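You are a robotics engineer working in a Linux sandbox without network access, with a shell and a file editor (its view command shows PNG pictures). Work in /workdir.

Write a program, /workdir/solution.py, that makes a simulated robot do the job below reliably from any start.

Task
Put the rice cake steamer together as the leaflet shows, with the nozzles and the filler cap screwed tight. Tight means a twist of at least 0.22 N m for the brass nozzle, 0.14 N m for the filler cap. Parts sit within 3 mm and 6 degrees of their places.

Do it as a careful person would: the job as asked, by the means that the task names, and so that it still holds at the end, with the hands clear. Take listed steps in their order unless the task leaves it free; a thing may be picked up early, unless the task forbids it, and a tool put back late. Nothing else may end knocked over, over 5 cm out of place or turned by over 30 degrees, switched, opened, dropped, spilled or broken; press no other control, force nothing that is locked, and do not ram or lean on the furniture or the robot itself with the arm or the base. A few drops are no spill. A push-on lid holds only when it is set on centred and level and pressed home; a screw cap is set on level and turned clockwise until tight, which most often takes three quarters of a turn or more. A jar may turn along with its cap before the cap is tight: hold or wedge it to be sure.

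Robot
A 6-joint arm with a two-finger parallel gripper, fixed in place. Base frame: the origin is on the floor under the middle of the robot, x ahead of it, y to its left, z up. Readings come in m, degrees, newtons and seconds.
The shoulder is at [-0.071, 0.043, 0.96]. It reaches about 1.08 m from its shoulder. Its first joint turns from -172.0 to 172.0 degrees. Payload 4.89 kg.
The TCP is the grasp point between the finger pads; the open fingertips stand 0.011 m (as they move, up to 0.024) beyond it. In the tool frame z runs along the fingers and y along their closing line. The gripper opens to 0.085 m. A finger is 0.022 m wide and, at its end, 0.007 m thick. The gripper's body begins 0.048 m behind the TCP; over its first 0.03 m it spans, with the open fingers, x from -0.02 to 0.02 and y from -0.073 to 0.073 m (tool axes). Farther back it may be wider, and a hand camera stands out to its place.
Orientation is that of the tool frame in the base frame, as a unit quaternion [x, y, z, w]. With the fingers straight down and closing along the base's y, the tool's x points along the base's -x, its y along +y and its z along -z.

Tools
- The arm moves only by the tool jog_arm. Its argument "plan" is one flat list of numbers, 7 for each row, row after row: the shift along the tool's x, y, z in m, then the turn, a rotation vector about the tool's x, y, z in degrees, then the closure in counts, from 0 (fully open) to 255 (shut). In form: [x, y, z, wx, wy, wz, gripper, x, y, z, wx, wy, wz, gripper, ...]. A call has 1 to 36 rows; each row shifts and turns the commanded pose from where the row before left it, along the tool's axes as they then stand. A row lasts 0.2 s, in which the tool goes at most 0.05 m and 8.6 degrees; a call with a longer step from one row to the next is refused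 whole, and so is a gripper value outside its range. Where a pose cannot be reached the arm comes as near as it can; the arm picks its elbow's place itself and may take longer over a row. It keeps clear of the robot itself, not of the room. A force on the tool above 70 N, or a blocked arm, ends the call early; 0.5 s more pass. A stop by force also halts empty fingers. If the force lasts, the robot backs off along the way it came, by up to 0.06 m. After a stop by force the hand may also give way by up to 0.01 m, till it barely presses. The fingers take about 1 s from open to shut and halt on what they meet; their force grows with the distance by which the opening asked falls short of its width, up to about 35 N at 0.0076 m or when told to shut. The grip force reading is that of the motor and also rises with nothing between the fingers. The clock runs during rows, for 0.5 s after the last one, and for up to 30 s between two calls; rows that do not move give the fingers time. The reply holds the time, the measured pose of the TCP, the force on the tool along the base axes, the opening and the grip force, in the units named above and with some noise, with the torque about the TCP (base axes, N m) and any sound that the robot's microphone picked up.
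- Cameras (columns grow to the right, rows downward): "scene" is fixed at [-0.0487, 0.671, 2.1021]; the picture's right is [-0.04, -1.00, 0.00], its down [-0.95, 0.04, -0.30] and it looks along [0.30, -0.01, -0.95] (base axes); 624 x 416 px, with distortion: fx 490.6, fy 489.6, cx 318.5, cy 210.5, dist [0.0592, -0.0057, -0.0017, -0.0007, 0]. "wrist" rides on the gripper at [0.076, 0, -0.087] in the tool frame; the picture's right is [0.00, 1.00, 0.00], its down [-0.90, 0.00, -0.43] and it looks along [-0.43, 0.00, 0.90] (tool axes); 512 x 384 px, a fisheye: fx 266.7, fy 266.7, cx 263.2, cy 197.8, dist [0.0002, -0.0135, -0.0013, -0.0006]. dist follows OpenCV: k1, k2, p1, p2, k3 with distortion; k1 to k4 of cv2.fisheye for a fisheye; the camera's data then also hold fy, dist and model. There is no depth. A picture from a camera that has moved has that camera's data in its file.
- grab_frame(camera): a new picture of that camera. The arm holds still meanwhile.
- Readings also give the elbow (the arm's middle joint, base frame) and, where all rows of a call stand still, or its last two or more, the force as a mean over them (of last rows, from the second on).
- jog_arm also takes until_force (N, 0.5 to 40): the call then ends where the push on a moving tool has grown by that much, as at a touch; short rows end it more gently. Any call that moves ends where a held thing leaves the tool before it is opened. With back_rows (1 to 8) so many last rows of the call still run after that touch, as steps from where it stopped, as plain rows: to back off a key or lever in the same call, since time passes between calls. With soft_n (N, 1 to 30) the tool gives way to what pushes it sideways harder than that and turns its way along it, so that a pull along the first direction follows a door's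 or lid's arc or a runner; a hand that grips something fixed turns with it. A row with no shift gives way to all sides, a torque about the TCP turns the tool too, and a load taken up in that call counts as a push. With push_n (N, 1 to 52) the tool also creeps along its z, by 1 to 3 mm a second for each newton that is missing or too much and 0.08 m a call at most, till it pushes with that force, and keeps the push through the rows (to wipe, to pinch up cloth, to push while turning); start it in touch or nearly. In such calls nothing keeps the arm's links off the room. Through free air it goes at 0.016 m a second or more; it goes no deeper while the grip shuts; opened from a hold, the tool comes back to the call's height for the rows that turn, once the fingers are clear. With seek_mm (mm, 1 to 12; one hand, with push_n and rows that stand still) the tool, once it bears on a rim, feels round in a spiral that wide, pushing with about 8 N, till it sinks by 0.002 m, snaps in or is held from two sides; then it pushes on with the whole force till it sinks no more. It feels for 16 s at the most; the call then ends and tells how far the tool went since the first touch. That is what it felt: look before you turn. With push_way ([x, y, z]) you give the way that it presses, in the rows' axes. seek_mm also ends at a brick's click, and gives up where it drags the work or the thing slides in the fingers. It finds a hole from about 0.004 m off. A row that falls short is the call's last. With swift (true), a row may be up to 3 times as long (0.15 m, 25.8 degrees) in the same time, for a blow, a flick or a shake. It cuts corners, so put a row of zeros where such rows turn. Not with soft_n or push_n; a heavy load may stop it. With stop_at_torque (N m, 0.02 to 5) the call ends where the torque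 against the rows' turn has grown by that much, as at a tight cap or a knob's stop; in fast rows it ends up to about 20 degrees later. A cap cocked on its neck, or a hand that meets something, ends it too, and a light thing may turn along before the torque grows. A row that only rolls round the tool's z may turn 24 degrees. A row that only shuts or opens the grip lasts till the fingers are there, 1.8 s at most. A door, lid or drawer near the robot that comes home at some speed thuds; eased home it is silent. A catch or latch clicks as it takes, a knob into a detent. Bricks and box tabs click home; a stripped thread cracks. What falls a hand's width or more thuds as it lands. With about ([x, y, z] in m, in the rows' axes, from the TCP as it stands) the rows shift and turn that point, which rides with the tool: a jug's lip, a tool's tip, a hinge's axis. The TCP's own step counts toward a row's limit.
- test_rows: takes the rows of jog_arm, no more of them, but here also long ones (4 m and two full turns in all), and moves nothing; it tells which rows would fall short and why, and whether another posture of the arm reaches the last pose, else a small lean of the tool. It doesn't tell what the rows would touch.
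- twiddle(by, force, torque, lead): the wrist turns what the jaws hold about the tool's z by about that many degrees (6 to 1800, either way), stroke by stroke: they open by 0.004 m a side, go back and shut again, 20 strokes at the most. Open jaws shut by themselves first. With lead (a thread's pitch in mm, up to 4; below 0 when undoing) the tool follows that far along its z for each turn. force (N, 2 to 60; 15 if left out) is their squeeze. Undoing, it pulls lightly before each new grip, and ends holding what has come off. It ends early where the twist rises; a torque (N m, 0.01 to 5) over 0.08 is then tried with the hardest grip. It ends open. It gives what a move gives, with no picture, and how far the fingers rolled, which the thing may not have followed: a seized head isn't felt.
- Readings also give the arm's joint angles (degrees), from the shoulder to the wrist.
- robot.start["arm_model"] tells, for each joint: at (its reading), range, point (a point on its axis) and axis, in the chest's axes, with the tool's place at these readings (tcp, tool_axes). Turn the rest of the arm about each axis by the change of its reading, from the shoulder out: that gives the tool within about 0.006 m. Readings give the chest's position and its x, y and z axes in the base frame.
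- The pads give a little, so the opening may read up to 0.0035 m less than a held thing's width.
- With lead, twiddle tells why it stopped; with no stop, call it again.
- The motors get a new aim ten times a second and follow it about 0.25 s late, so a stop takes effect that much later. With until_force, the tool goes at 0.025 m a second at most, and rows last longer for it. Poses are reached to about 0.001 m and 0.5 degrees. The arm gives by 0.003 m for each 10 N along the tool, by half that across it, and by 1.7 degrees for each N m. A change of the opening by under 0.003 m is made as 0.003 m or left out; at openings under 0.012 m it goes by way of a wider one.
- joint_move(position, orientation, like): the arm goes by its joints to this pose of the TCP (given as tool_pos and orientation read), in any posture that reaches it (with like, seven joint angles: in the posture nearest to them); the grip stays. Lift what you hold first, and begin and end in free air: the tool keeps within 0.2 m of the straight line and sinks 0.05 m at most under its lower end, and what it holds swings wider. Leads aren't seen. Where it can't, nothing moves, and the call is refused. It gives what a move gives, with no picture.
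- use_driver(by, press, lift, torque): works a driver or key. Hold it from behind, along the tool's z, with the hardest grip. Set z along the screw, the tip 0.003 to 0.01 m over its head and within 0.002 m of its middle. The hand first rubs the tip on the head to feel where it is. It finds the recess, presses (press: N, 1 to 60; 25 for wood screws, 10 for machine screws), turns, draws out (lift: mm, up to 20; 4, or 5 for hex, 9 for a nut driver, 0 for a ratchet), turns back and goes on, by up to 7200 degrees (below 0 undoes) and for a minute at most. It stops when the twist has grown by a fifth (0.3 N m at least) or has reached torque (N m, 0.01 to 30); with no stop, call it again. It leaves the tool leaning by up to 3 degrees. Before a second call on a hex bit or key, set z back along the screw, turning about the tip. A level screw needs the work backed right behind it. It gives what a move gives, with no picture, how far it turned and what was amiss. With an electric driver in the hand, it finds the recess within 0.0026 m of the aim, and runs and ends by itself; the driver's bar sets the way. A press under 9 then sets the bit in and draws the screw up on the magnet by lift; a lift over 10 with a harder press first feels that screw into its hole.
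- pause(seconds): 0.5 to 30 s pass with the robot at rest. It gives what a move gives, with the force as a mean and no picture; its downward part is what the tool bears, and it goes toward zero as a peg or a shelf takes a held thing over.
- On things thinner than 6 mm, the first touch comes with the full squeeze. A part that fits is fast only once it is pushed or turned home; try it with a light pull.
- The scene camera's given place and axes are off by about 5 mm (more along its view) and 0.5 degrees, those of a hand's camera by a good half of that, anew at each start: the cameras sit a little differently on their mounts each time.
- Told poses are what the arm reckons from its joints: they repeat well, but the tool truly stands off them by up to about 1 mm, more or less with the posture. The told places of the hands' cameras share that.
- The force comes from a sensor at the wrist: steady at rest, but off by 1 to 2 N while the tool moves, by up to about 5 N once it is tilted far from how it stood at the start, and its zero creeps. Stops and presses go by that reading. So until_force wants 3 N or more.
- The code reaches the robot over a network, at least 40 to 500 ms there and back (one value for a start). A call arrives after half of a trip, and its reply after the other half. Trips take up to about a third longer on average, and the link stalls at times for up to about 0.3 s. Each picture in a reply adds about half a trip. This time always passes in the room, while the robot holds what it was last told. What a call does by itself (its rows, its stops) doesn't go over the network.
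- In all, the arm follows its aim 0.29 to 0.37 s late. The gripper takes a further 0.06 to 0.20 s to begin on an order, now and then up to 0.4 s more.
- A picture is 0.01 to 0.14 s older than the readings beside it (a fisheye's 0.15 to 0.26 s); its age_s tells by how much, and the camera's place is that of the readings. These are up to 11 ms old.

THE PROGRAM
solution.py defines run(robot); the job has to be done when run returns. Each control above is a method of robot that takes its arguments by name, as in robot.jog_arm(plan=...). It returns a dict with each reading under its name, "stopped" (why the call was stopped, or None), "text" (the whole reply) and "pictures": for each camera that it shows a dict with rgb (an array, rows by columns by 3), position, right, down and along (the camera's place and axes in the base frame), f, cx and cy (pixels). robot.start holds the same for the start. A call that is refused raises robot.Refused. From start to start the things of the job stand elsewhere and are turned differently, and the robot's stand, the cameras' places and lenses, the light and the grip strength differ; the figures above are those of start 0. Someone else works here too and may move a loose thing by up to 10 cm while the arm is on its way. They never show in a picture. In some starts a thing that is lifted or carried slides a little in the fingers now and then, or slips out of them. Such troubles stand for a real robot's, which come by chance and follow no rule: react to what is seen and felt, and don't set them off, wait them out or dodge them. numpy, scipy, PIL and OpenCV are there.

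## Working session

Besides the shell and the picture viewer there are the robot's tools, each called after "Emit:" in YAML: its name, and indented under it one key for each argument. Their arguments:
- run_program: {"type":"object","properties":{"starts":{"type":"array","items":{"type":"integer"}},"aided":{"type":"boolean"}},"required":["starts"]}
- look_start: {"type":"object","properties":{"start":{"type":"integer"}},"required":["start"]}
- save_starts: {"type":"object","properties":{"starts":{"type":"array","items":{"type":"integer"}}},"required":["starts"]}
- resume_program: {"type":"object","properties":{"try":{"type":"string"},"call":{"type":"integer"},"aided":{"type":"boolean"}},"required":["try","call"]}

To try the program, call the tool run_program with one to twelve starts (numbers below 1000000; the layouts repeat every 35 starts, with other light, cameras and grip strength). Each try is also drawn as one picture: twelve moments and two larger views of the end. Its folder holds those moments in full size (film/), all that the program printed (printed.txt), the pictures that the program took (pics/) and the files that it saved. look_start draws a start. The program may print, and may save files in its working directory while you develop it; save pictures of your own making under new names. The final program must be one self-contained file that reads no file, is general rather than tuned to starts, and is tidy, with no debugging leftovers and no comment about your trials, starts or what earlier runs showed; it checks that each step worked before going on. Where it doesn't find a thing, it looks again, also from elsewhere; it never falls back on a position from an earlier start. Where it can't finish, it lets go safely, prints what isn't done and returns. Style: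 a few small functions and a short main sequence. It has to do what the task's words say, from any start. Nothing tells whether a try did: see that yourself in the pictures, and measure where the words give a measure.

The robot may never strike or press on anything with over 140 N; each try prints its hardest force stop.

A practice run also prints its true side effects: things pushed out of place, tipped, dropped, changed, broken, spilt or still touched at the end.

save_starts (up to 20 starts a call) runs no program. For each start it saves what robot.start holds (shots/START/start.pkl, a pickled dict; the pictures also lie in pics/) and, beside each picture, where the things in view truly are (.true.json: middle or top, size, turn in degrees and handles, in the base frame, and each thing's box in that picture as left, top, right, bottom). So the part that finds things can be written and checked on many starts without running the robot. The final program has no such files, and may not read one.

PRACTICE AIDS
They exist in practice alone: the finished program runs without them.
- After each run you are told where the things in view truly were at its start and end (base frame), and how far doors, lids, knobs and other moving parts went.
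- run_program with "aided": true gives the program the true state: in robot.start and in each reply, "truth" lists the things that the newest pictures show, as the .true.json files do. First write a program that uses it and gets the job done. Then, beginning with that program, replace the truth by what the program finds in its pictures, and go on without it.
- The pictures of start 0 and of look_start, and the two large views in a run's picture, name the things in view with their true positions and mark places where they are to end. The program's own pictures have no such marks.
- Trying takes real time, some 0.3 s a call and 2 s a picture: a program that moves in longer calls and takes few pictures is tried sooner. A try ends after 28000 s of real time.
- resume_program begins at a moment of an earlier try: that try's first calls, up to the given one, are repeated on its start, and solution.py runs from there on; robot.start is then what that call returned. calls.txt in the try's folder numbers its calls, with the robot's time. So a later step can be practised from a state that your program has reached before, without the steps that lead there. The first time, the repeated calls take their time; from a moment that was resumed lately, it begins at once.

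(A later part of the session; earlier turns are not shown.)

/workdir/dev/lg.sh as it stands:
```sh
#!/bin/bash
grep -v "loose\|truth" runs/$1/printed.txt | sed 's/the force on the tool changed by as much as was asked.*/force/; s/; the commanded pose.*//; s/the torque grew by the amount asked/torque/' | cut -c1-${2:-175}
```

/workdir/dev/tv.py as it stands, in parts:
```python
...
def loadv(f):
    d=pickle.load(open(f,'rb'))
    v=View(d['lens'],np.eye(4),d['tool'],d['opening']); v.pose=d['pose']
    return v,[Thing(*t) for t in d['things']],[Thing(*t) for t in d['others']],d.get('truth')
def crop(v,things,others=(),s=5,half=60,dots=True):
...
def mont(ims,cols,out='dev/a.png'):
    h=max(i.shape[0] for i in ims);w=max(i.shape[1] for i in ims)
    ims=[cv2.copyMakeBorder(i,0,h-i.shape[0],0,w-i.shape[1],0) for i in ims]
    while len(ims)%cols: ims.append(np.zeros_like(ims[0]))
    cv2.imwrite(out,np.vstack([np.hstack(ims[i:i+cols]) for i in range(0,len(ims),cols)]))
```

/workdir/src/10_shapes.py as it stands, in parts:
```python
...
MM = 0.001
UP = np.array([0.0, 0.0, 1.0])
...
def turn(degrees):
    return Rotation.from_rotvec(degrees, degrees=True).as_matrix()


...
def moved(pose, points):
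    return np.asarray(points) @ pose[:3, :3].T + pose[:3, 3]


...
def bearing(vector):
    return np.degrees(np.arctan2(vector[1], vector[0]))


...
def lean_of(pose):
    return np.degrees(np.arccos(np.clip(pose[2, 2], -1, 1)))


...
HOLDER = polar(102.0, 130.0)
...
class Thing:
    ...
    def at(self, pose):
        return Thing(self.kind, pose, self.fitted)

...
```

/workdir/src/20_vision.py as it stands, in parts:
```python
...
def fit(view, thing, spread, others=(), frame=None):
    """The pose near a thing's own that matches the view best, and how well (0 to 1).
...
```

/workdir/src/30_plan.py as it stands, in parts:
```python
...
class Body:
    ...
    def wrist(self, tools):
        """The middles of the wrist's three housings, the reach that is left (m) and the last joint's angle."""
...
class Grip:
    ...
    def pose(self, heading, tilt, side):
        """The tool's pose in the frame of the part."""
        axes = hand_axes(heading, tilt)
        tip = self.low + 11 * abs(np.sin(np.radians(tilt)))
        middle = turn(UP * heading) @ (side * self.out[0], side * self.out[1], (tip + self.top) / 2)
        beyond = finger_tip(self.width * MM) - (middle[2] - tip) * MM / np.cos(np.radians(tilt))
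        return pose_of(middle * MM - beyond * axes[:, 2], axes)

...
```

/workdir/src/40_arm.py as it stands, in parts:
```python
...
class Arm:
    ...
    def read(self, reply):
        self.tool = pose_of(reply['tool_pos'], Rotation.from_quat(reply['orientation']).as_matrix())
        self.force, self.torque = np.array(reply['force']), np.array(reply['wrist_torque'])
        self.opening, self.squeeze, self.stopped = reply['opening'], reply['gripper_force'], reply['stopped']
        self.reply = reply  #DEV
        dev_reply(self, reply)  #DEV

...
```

```bash
cd /workdir; tail -25 runs/013_start16/printed.txt | cut -c1-330; echo; grep -A2 "TROUBLE" runs/014_start41/printed.txt | cut -c1-700 | head -4; grep -B8 "left the tool" runs/014_start41/printed.txt | cut -c1-200 | head -12
```

```text
   loose no(254,835) no(205,885) tu(678,552) tu(733,506) sl(732,392) sl(677,439) st(826,538)
   loose no(204,884) no(254,835) tu(678,552) tu(733,506) sl(732,392) sl(677,439) st(826,538)
   loose no(204,884) no(254,835) tu(733,506) tu(678,552) sl(677,439) sl(732,392) st(826,538)
   loose no(204,884) no(254,835) tu(733,506) tu(678,552) sl(677,439) sl(732,393) st(826,538)
   loose no(204,884) no(254,835) tu(733,506) tu(678,552) sl(677,439) sl(732,393) st(826,538)
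   loose no(204,884) no(254,835) tu(733,505) tu(678,552) sl(677,439) sl(733,393) st(826,538)
   loose no(204,884) no(254,835) tu(678,552) tu(733,505) sl(677,439) sl(732,393) st(826,538)
   loose no(205,884) no(254,835) tu(678,552) tu(733,505) sl(677,439) sl(732,393) st(826,538)
Trouble: no stick is to be seen
   TROUBLE call 430 t=1123.0 p=[ 305.1  861.5 1005.4] F=[-0.1 -0.5  0.5] T=[ 0.04  0.01 -0.02] w=22.4 sq=0
      truth [('steamer boiler', [0.564, 0.751, 0.788], 0), ('drip dish', [0.564, 0.753, 0.826], 0), ('bamboo tube', [0.678, 0.551, 0.799], 0), ('rattan sleeve', [0.564, 0.806, 0.893], 0), ('bamboo tube', [0.734, 0.505, 0.799], 0), ('rattan sleeve', [0.678, 0.438, 0.764], 0), ('bamboo tube', [0.563, 0.807, 0.888], 0), ('rattan sl
boiler [0.5649 0.7527 0.7398] 0.8445596098899841
   loose no(205,884) no(254,835) tu(733,506) tu(678,552) sl(677,439) sl(732,393) st(826,538)
   loose no(205,884) no(254,835) tu(733,506) tu(678,552) sl(677,439) sl(732,393) st(826,538)
   loose no(205,885) no(254,835) tu(733,506) tu(678,552) sl(677,439) sl(732,393) st(826,538)
   loose no(205,885) no(254,835) tu(678,552) tu(733,505) sl(732,392) sl(677,439) st(826,538)
   loose no(205,885) no(254,835) tu(678,552) tu(733,505) sl(732,392) sl(677,439) st(826,538)
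   loose no(205,884) no(254,835) tu(678,552) tu(733,505) sl(732,392) sl(677,439) st(826,538)
   loose no(205,884) no(254,835) tu(733,506) tu(678,552) sl(676,439) sl(732,392) st(813,511)
plan stick (813,511) cost 3.8 tilt -8 pick slack 39 roll -4 place slack 136 roll -8
    pick stick q 0.34 moved [-2.  -1.5 -0. ] turn [0. 0. 0.] lean 0.0 err [ 8.8 22.4 47.8] tilt 103 [v108]
Trouble: the stick is no longer where it was
   TROUBLE call 454 t=1200.8 p=[811.1 509.4 928.2] F=[ 0.5 -0.3  0.4] T=[0.01 0.11 0.  ] w=29.7 sq=0
      truth [('steamer boiler', [0.564, 0.751, 0.788], 0), ('drip dish', [0.564, 0.753, 0.826], 0), ('bamboo tube', [0.678, 0.551, 0.799], 0), ('rattan sleeve', [0.564, 0.806, 0.893], 0), ('bamboo tube', [0.734, 0.505, 0.799], 0), ('rattan sleeve', [0.678, 0.438, 0.764], 0), ('bamboo tube', [0.563, 0.807, 0.888], 0), ('rattan sl
Not done: nozzle, tube, sleeve, stick (the stick is no longer where it was)

   TROUBLE call 236 t=479.9 p=[724.9 418.3 984.1] F=[ 0.2 -0.5 -0.2] T=[ 0.06  0.02 -0.01] w=0.0 sq=20
      truth [('steamer boiler', [0.507, 0.679, 0.788], 0), ('drip dish', [0.51, 0.678, 0.826], 0), ('bamboo tube', [0.638, 0.494, 0.799], 0), ('rattan sleeve', [0.571, 0.439, 0.764], 0), ('bamboo tube', [0.684, 0.438, 0.799], 0), ('rattan sleeve', [0.616, 0.383, 0.764], 0), ('bamboo tube', [0.742, 0.396, 0.799], 2), ('rattan sleeve', [0.662, 0.327, 0.764], 0), ('push stick', [0.781, 0.453, 0.813], 0), ('brass nozzle', [0.458, 0.693, 0.837], 0), ('brass nozzle', [0.548, 0.716, 0.837], 0), ('brass nozzle', [0.523, 0.626, 0.837], 0), ('filler cap', [0.51, 0.678, 0.833], 0)]
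boiler [0.5099 0.678  0.7396] 0.9177562594413757
   shut t=458.4 p=[509.5 678.5 852.2] F=[ 0.5 -0.5  0.7] T=[ 0.   -0.09  0.01] w=32.1 sq=40
 0.19 0.21   idle 0.00 t=460.5 p=[509.5 678.5 852.2] F=[-0.2  0.   0.4] T=[-0.05 -0.06  0.21] w=32.1 sq=40
   twist 0.240
== saved cap done call 227 t=463 real=1864 cpu=34
   loose tu(739,395) tu(684,438) tu(638,494) sl(616,383) sl(570,439) sl(662,327) st(780,452)
plan tube (739,395) cost 1.7 tilt -4 pick slack 134 roll -91 place slack 39 roll -69
    pick tube q 0.97 moved [0.5 0.2 0.1] turn [0. 0. 0.] lean 0.0 err [ 0.3  0.4 -0.4] tilt 0 [v39]
   shut t=476.9 p=[739.1 394.7 847.2] F=[0.  0.  0.5] T=[-0.01  0.    0.02] w=33.9 sq=40
   t=479.9 stopped in row 4: the held thing left the tool; the commanded pose is now the measured one
Trouble: the arm was stopped (stopped in row 4: the held thing left the tool; the commanded pose is now the measured one)
--
   off [-0.2  0.4 -0.5] [-0.3 -0.  -0. ]
```

```bash
cd /workdir; dev/lg.sh 014_start17 200 | grep -A3 -B3 "Trouble" | head -60; echo =====; dev/lg.sh 014_start44 200 | tail -18
```

```text
== saved sleeve done call 335 t=707 real=2677 cpu=48
plan sleeve (629,362) cost 1.3 tilt 0 pick slack 253 roll -99 place slack 55 roll -102
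    pick sleeve q 0.15 moved [-1.  -3.8 -0. ] turn [0. 0. 0.] lean 0.0 err [-72.2 -67.1  -0.4] tilt 0 [v74]
Trouble: the sleeve is no longer where it was
   TROUBLE call 340 t=716.6 p=[627.8 363.4 827.4] F=[0.2 0.4 0.5] T=[-0.08  0.03  0.  ] w=58.3 sq=0
boiler [0.4946 0.7664 0.7396] 0.8323784470558167
plan sleeve (701,424) cost 1.4 tilt 0 pick slack 157 roll -97 place slack 55 roll -92
--
== saved sleeve done call 364 t=770 real=2817 cpu=63
plan stick (758,522) cost 16.8 tilt -32 pick slack 75 roll -91 place slack 33 roll 36
    pick stick q 0.58 moved [ 0.  -1.2  0. ] turn [0. 0. 0.] lean 0.0 err [ 1.6 -1.8 -0.4] tilt 0 [v85]
Trouble: the stick is no longer where it was
   TROUBLE call 369 t=779.2 p=[759.6 518.  930.6] F=[ 1.1 -0.3 -0.4] T=[0.07 0.2  0.1 ] w=30.0 sq=0
boiler [0.4948 0.7669 0.7396] 0.8149521946907043
plan stick (758,523) cost 16.5 tilt -32 pick slack 75 roll -91 place slack 33 roll 36
    pick stick q 0.62 moved [-1.  -1.2  0. ] turn [0. 0. 0.] lean 0.0 err [ 0.6 -1.4 -0.4] tilt 0 [v89]
Trouble: the stick is no longer where it was
   TROUBLE call 380 t=806.7 p=[759.8 517.1 930.5] F=[ 1.3 -0.1 -0.5] T=[0.06 0.23 0.14] w=30.0 sq=0
boiler [0.4948 0.767  0.7396] 0.8057712912559509
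plan stick (758,522) cost 16.4 tilt -32 pick slack 75 roll -91 place slack 33 roll 36
    pick stick q 0.63 moved [-1.2  0.1 -0.1] turn [0. 0. 0.] lean 0.0 err [ 0.5 -0.7 -0.5] tilt 0 [v93]
Trouble: the stick is no longer where it was
   TROUBLE call 391 t=832.4 p=[759.1 517.3 930.5] F=[ 1.2 -0.1 -0.4] T=[0.04 0.21 0.1 ] w=30.4 sq=0
boiler [0.495  0.767  0.7396] 0.8014737367630005
plan stick (757,522) cost 16.7 tilt -32 pick slack 75 roll -91 place slack 33 roll 36
    pick stick q 0.60 moved [ 0.1 -0.6  0.1] turn [0. 0. 0.] lean 0.0 err [ 1.6 -1.3 -0.3] tilt 0 [v97]
Trouble: the stick is no longer where it was
   TROUBLE call 402 t=858.2 p=[758.9 517.3 930.8] F=[ 1.3 -0.3  0. ] T=[0.02 0.22 0.12] w=30.0 sq=0
Not done: stick (the stick is no longer where it was)
                                                                                                                                                                                                        
=====
== saved sleeve done call 344 t=752 real=2687 cpu=50
plan stick (750,529) cost 6.2 tilt -12 pick slack 47 roll -95 place slack 56 roll -31
    pick stick q 0.89 moved [ 0.3  0.1 -0. ] turn [0. 0. 0.] lean 0.0 err [ 0.4  0.2 -0.2] tilt 0 [v81]
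   shut t=766.9 p=[750.8 527.7 876.1] F=[0.1 0.6 0.7] T=[-0.11 -0.01  0.03] w=13.9 sq=29
   0.99/0.98/0.98/ held stick q 0.99 moved [-0.2  1.4  0.2] turn [0.5 0.1 0. ] lean 0.8 err [-0.4  1.   0.8] tilt 1 [v82]
    boiler boiler q 0.79 moved [ 0.4 -0.4  0. ] turn [ 0.   0.  -0.1] lean 0.0  [v83]
   0.96/0.95/0.93/ held stick q 0.96 moved [0.1 0.4 0. ] turn [ 0.1 -0.  -0. ] lean 0.1 err [0.  0.5 1.1] tilt 0 [v84]
   off [ 0.2  0.5 -0.5] [ 0.1 -0.   0.3]
   t=786.8 stopped in row 17: force
   down, short by 8.8 t=786.8 p=[464.  806.8 898.7] F=[ 2.8 -0.5 -1.3] T=[-0.1  -0.19  0.08] w=13.9 sq=29
   t=791.5 the tool went since the first touch: [0.0027, -0.0024, -0.0117] | stopped in row 4: it sank and bears again, or is held from two sides
   down, short by -3.3 t=791.5 p=[466.5 804.2 886.6] F=[ 1.  -0.1  1.4] T=[-0.06 -0.09  0.02] w=13.9 sq=29
    boiler boiler q 0.76 moved [-0.2 -0.2  0. ] turn [0.  0.  0.1] lean 0.0  [v85]
    check stick q 0.88 moved [ 2.6 -1.8 -3.6] turn [ 0.5  0.3 -0. ] lean 0.6 err [0.4 2.6 0.2] tilt 3 [v86]
== saved stick done call 364 t=795 real=2818 cpu=53
                                                                                                                                                                                                        
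twists 0.40 0.38 0.32 0.24 left 0 real 2822
```

```bash
cd /workdir; python3 -c "
import cv2,numpy as np
a=[cv2.imread(f) for f in ['runs/014_start17/v085_pick_stick.jpg','runs/014_start44/v086_check_stick.jpg','runs/014_start44/v084_held_stick.jpg']]
a.append(cv2.resize(cv2.imread(sorted(__import__('glob').glob('runs/014_start7/v*trouble_wrist.jpg'))[0]),(1024,768)))
cv2.imwrite('dev/a.png',cv2.resize(np.vstack([np.hstack(a[:2]),np.hstack(a[2:])]),None,fx=0.8,fy=0.8))
"; grep "down, short" runs/014_start*/printed.txt | awk '{print $1,$5}' | tr '\n' ' ' | sed 's/runs\/014_start//g; s/\/printed.txt://g' | cut -c1-1500
```

```text
10 0.1 10 1.1 10 0.4 10 1.0 10 -0.1 10 0.7 10 0.2 10 0.6 10 1.6 10 1.5 10 0.5 10 1.3 11 -0.2 11 0.4 11 0.2 11 0.8 11 0.2 11 0.2 11 0.8 11 0.3 11 0.1 11 0.5 11 1.6 11 -0.2 15 1.1 15 0.4 15 0.6 15 0.8 15 0.3 15 0.1 15 0.0 15 0.3 15 0.4 15 0.4 15 0.6 15 0.1 17 -0.1 17 0.7 17 0.6 17 -0.3 17 4.9 17 -0.9 17 -0.7 17 0.2 17 0.5 17 0.3 17 -0.2 17 0.2 3 -0.1 3 0.4 3 1.1 3 0.1 3 0.1 3 0.1 3 0.3 3 0.1 3 0.3 3 0.3 3 0.0 3 -0.0 41 -0.2 41 0.2 41 0.7 41 0.4 41 -0.2 41 0.7 41 0.1 41 0.3 41 0.4 41 0.5 41 0.3 41 2.2 44 -0.6 44 0.9 44 0.1 44 0.6 44 5.1 44 -0.0 44 0.1 44 0.0 44 0.7 44 -0.1 44 -0.1 44 -0.0 44 8.8 44 -3.3 5 0.4 5 0.3 5 -0.2 5 0.2 5 -0.4 5 -0.1 5 0.6 5 0.4 5 0.6 5 0.6 5 46.6 5 1.0 5 0.9 7 0.0 7 0.2 7 0.0 7 0.0 8 0.0 8 0.7 8 0.3 8 0.9 8 5.2 8 -0.1 8 0.2 8 0.2 8 -0.0 8 0.4 8 0.2 8 0.3 8 0.7 
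```

View /workdir/dev/a.png

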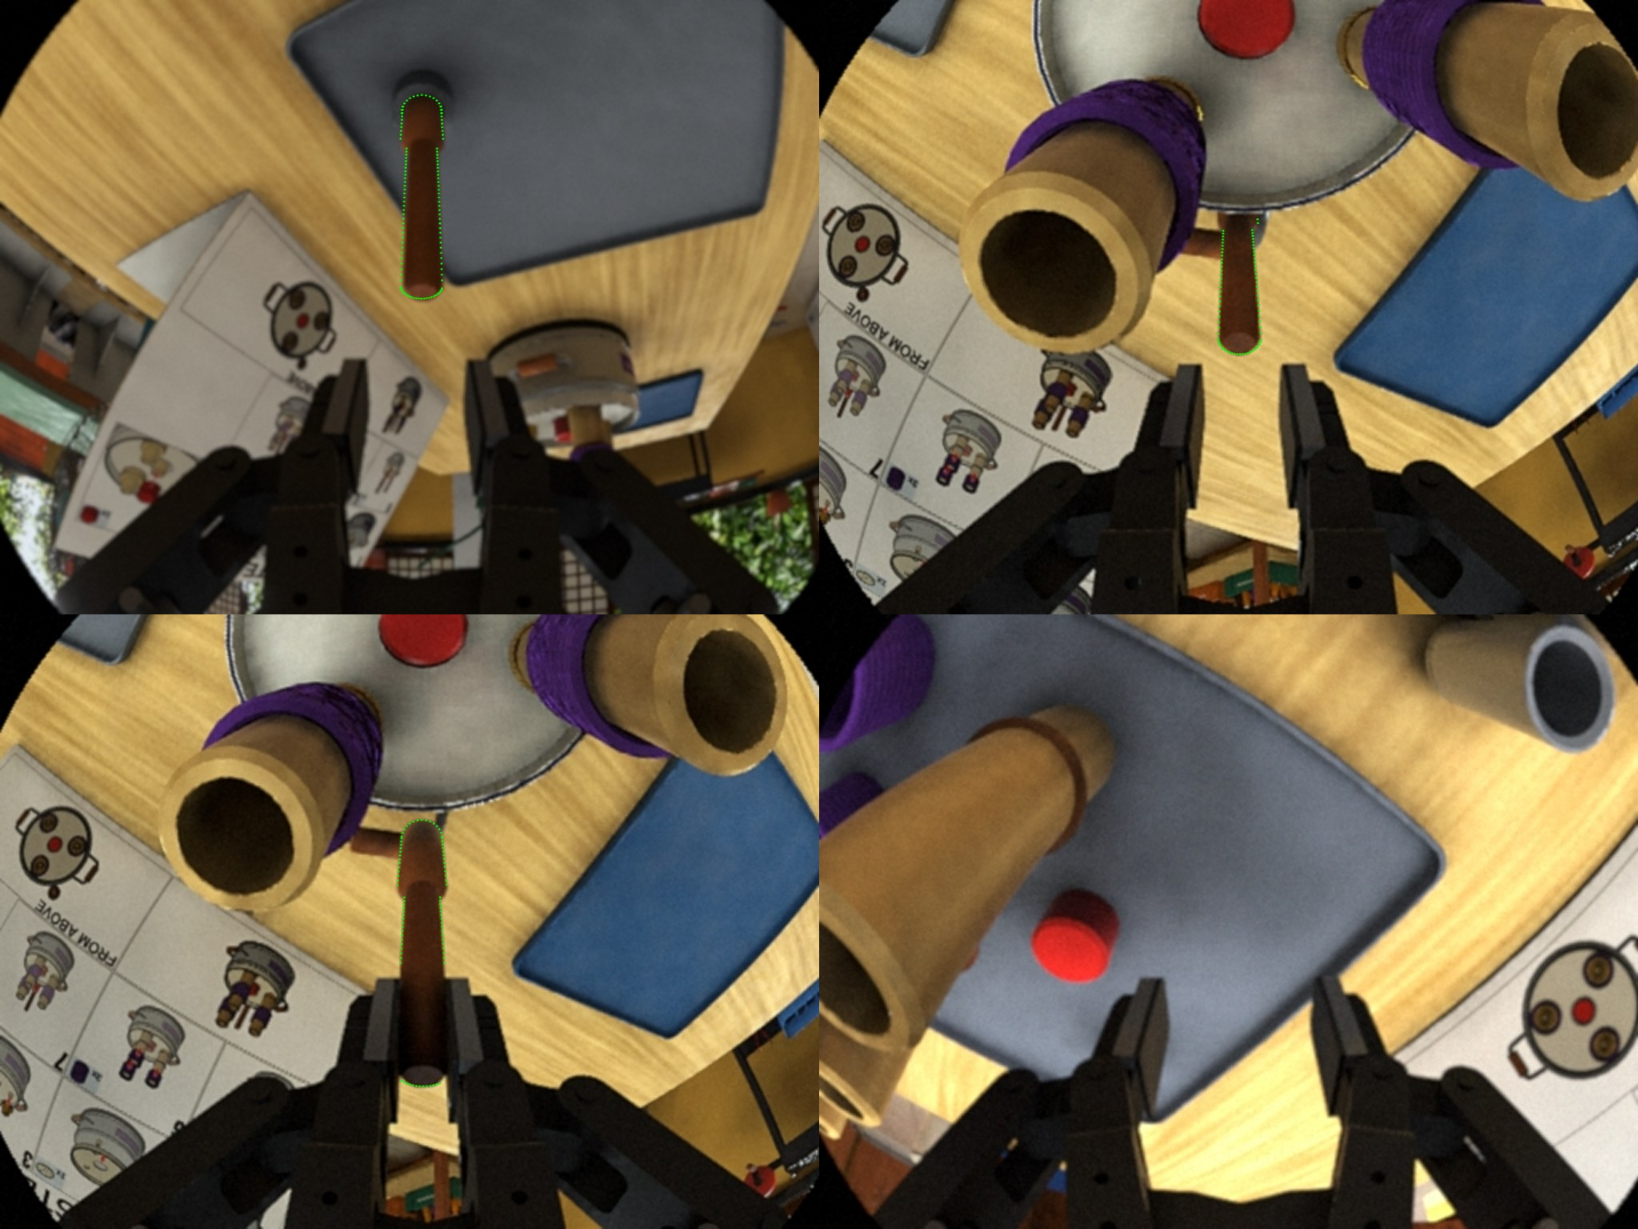

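```bash
cd /workdir; cat > dev/t7.py <<'E'
exec(open('dev/tv.py').read())
for d in sorted(glob.glob('runs/01[34]_*')):
    fs=sorted(glob.glob(d+'/v*check_stick.pkl'))
    if not fs: continue
    v,T,O,tr=loadv(fs[-1])
    b=[t for t in tr if 'boiler' in t['name']][0]; s=[t for t in tr if 'stick' in t['name']][0]; c=[t for t in tr if 'cap' in t['name']]
    B=[o for o in O if o.kind=='boiler'][0]
    R=turn(UP*b['yaw'])
    print(d,b['yaw'],round(bearing(B.pose[:3,0]),1),'stick-cap', ((np.array(s['centre'])-c[0]['centre'])@R*1000).round(1) if c else None, s['tilt'], s['foot_top_z'], 'model',((moved(B.pose,HOLDER*MM)-s['centre'])@R*1000).round(1))
E
python3 dev/t7.py; ls start0/pics pics | head -30
```

```text
runs/013_start2 36.0 35.7 stick-cap [-65.4  78.4  -6. ] 0 [0.758, 0.896] model [ -2.8  -0.9 -87.5]
runs/014_start10 -39.0 -38.9 stick-cap [-65.9  76.6  -6. ] 0 [0.758, 0.896] model [  0.9   0.9 -87.5]
runs/014_start11 -125.0 -125.4 stick-cap [-66.7  77.8  -6. ] 0 [0.758, 0.896] model [  1.8  -0.7 -86.8]
runs/014_start15 -163.0 -163.3 stick-cap [-66.2  77.7  -6. ] 0 [0.758, 0.896] model [  1.4   0.9 -87.4]
runs/014_start3 -90.0 -89.6 stick-cap [-65.  78.  -6.] 0 [0.758, 0.896] model [ -0.9   0.2 -86.3]
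runs/014_start41 75.0 74.1 stick-cap [-64.6  79.   -6. ] 0 [0.758, 0.896] model [ -0.3  -0.  -87.4]
runs/014_start44 75.0 -44.8 stick-cap [ 96.5  14.5 -10. ] 3 [0.753, 0.892] model [  4.2   3.8 -83.2]
runs/014_start5 -35.0 -36.2 stick-cap [-65.9  78.4  -6. ] 0 [0.758, 0.896] model [  2.2  -0.3 -87.4]
runs/014_start8 -37.0 -37.1 stick-cap [-67.   77.2  -6. ] 0 [0.758, 0.896] model [  1.3   1.1 -86.9]
pics:

start0/pics:
000_scene.json
000_scene.png
000_wrist.json
000_wrist.png
```

```bash
cd /workdir; ls runs/014_start44/pics | head -20; cat dev/t6.py; head -4 runs/014_start44/printed.txt; python3 -c "
import cv2,numpy as np,glob
a=[cv2.imread(f) for f in sorted(glob.glob('runs/014_start44/pics/*wrist.png'))[1:7]]
cv2.imwrite('dev/a.png',np.vstack([np.hstack(a[:3]),np.hstack(a[3:])]))
"
```

```text
000_scene.json
000_scene.png
000_wrist.json
000_wrist.png
001_scene.json
001_scene.png
003_wrist.json
003_wrist.png
007_wrist.json
007_wrist.png
010_wrist.json
010_wrist.png
014_wrist.json
014_wrist.png
017_wrist.json
017_wrist.png
021_wrist.json
021_wrist.png
029_wrist.json
029_wrist.png
exec(open('dev/tv.py').read())
import json
CAM=pose_of((0.076,0,-0.087),Rotation.from_matrix(np.array([[0,1,0],[-.9,0,-.43],[-.43,0,.9]]).T).as_matrix())
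def picview(f):
    d=json.load(open(f)); d['rgb']=cv2.imread(f[:-4]+'png')[:,:,::-1]
    v=View(d); v.tool=v.pose@np.linalg.inv(CAM); v.opening=0.085; return v
for r in sys.argv[1:]:
    fs=[f for f in sorted(glob.glob(f'runs/{r}/pics/*_wrist.json')) if 'true' not in f][1:7]
    V=[picview(f) for f in fs]
    p=[float(x) for x in open(f'runs/{r}/printed.txt').readline().split('[')[1].split(']')[0].split()]
    t0=time.time()
    pose,q,_=detect(V[0],'boiler',np.array(p),0.3,count=2)[0]
    b=Thing('boiler',pose)
    print(r,pose[:3,3],'%.2f'%q,'t %.1f'%(time.time()-t0),[round(fit(v,b,(6,6,4,0,0,2))[1],2) for v in V[1:]])
    for sz in (3,0):
        t0=time.time(); pose,m,q=find_mount(V[1:],b,(5,5,sz,0,0,5))
        print('   ',pose[:3,3],m[:3,3]*1000,turn_of(m[:3,:3]),'%.3f'%q,'t %.1f'%(time.time()-t0))
boiler [0.4495 0.708  0.74  ] 0.8572111129760742
calibration [0.4535 0.7075 0.7396] 0.9184651970863342
   t=49.4 stopped in row 15: the force on the tool changed by as much as was asked; the commanded pose now lies on the row's line, as far along as the tool got
   felt 0.2 t=49.4 p=[420.2 673.4 842.1] F=[0.  0.4 0.6] T=[-0.03 -0.03  0.03] w=16.0 sq=0
```

View /workdir/dev/a.png

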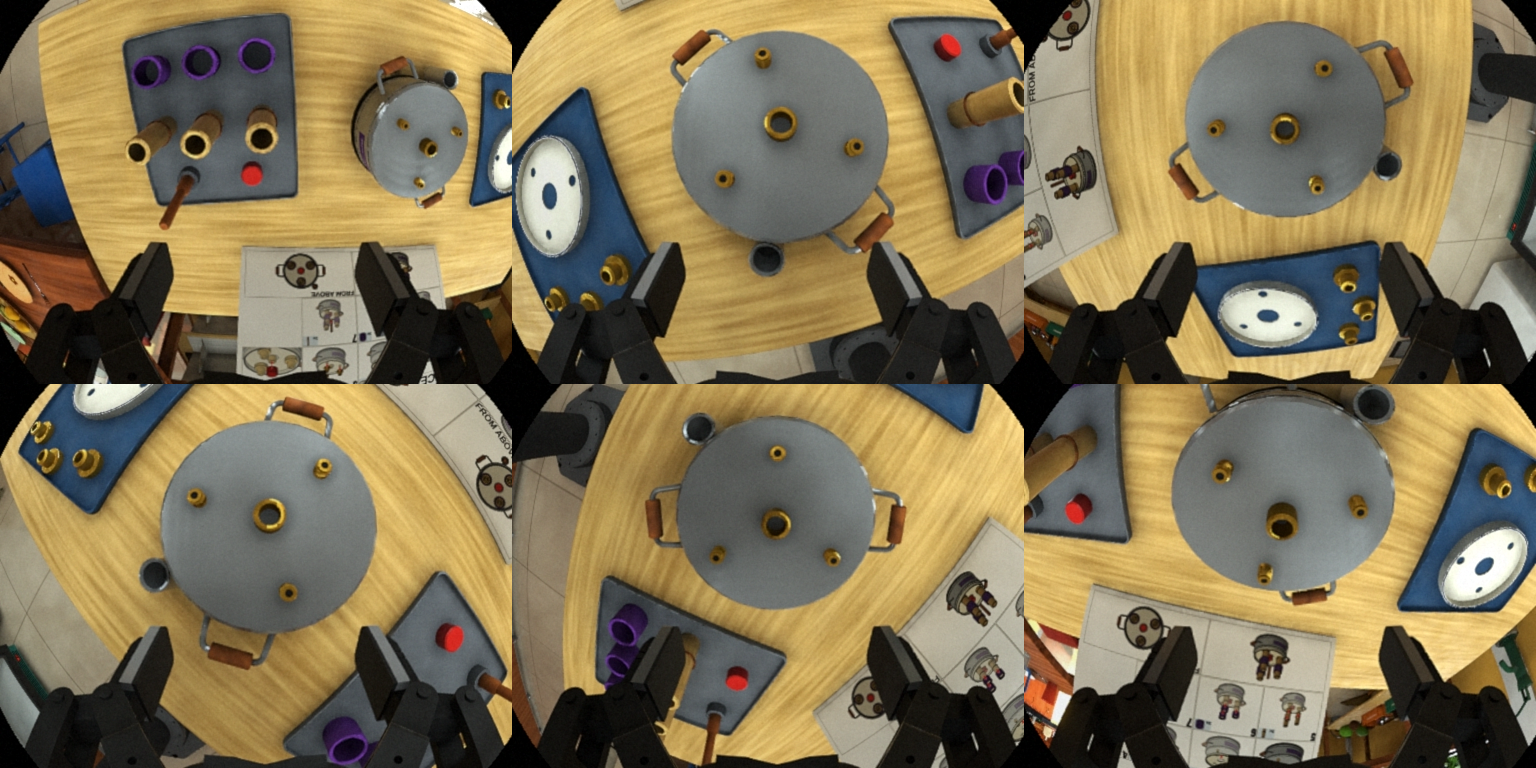

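```bash
cd /workdir; for d in runs/014_start{10,41,5,3,11}; do echo $d; grep "idle" $d/printed.txt | sed 's/t=.*w=/w=/' | cut -c1-100; done; cat > dev/t8.py <<'E'
exec(open('dev/tv.py').read())
ims=[]
for f in ['runs/014_start17/v085_pick_stick.pkl','runs/014_start17/v093_pick_stick.pkl','runs/014_start44/v081_pick_stick.pkl']:
    v,T,O,tr=loadv(f)
    ims.append(crop(v,T,O,s=3,half=80))
    p,q=fit(v,T[0],(2,2,1,1,1,0),O); print(q,lean_of(p),(p-T[0].pose)[:3,3]*1000)
    ims.append(crop(v,[T[0].at(p)],O,s=3,half=80))
mont(ims[::2]+ims[1::2],3)
E
python3 dev/t8.py
```

```text
runs/014_start10
 0.20 0.05 0.16 0.38   idle -0.00 w=34.7 sq=42
 0.25 0.14 -0.01 0.25 0.56   idle 0.01 w=34.7 sq=42
 0.22 0.12 0.00 0.38   idle -0.00 w=34.7 sq=42
 0.18 0.21   idle 0.02 w=31.5 sq=42
runs/014_start41
 0.23 0.20 0.14 0.04 0.31   idle 0.00 w=34.8 sq=40
 0.31   idle 0.01 w=34.8 sq=40
 0.27 0.19 0.02 -0.06 0.39   idle 0.00 w=34.8 sq=39
 0.19 0.21   idle 0.00 w=32.1 sq=40
runs/014_start5
 0.06 0.01 0.39   idle 0.04 w=34.9 sq=38
 0.48   idle 0.02 w=35.7 sq=38
 0.54   idle 0.03 w=34.9 sq=38
 0.20 0.20   idle 0.03 w=31.9 sq=38
runs/014_start3
 0.03 0.05 0.42   idle -0.00 w=34.8 sq=33
 0.15 0.00 -0.01 0.38   idle -0.01 w=34.8 sq=33
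 0.11 0.00 -0.04 0.36   idle 0.01 w=34.8 sq=33
 0.21   idle 0.00 w=31.6 sq=33
runs/014_start11
 0.38   idle 0.01 w=35.6 sq=22
 -0.03 0.09 0.38   idle 0.01 w=34.8 sq=22
 0.08 0.05 0.35   idle 0.01 w=34.8 sq=22
 0.15 0.16 0.22   idle 0.02 w=31.6 sq=22
0.6220472455024719 0.9766880077038741 [-0.0002 -0.097  -0.7428]
0.7952755689620972 1.197061969534603 [ 0.705  -1.121  -0.9828]
0.9238095283508301 0.49419404034799697 [-0.0216 -0.3753 -0.8136]
```

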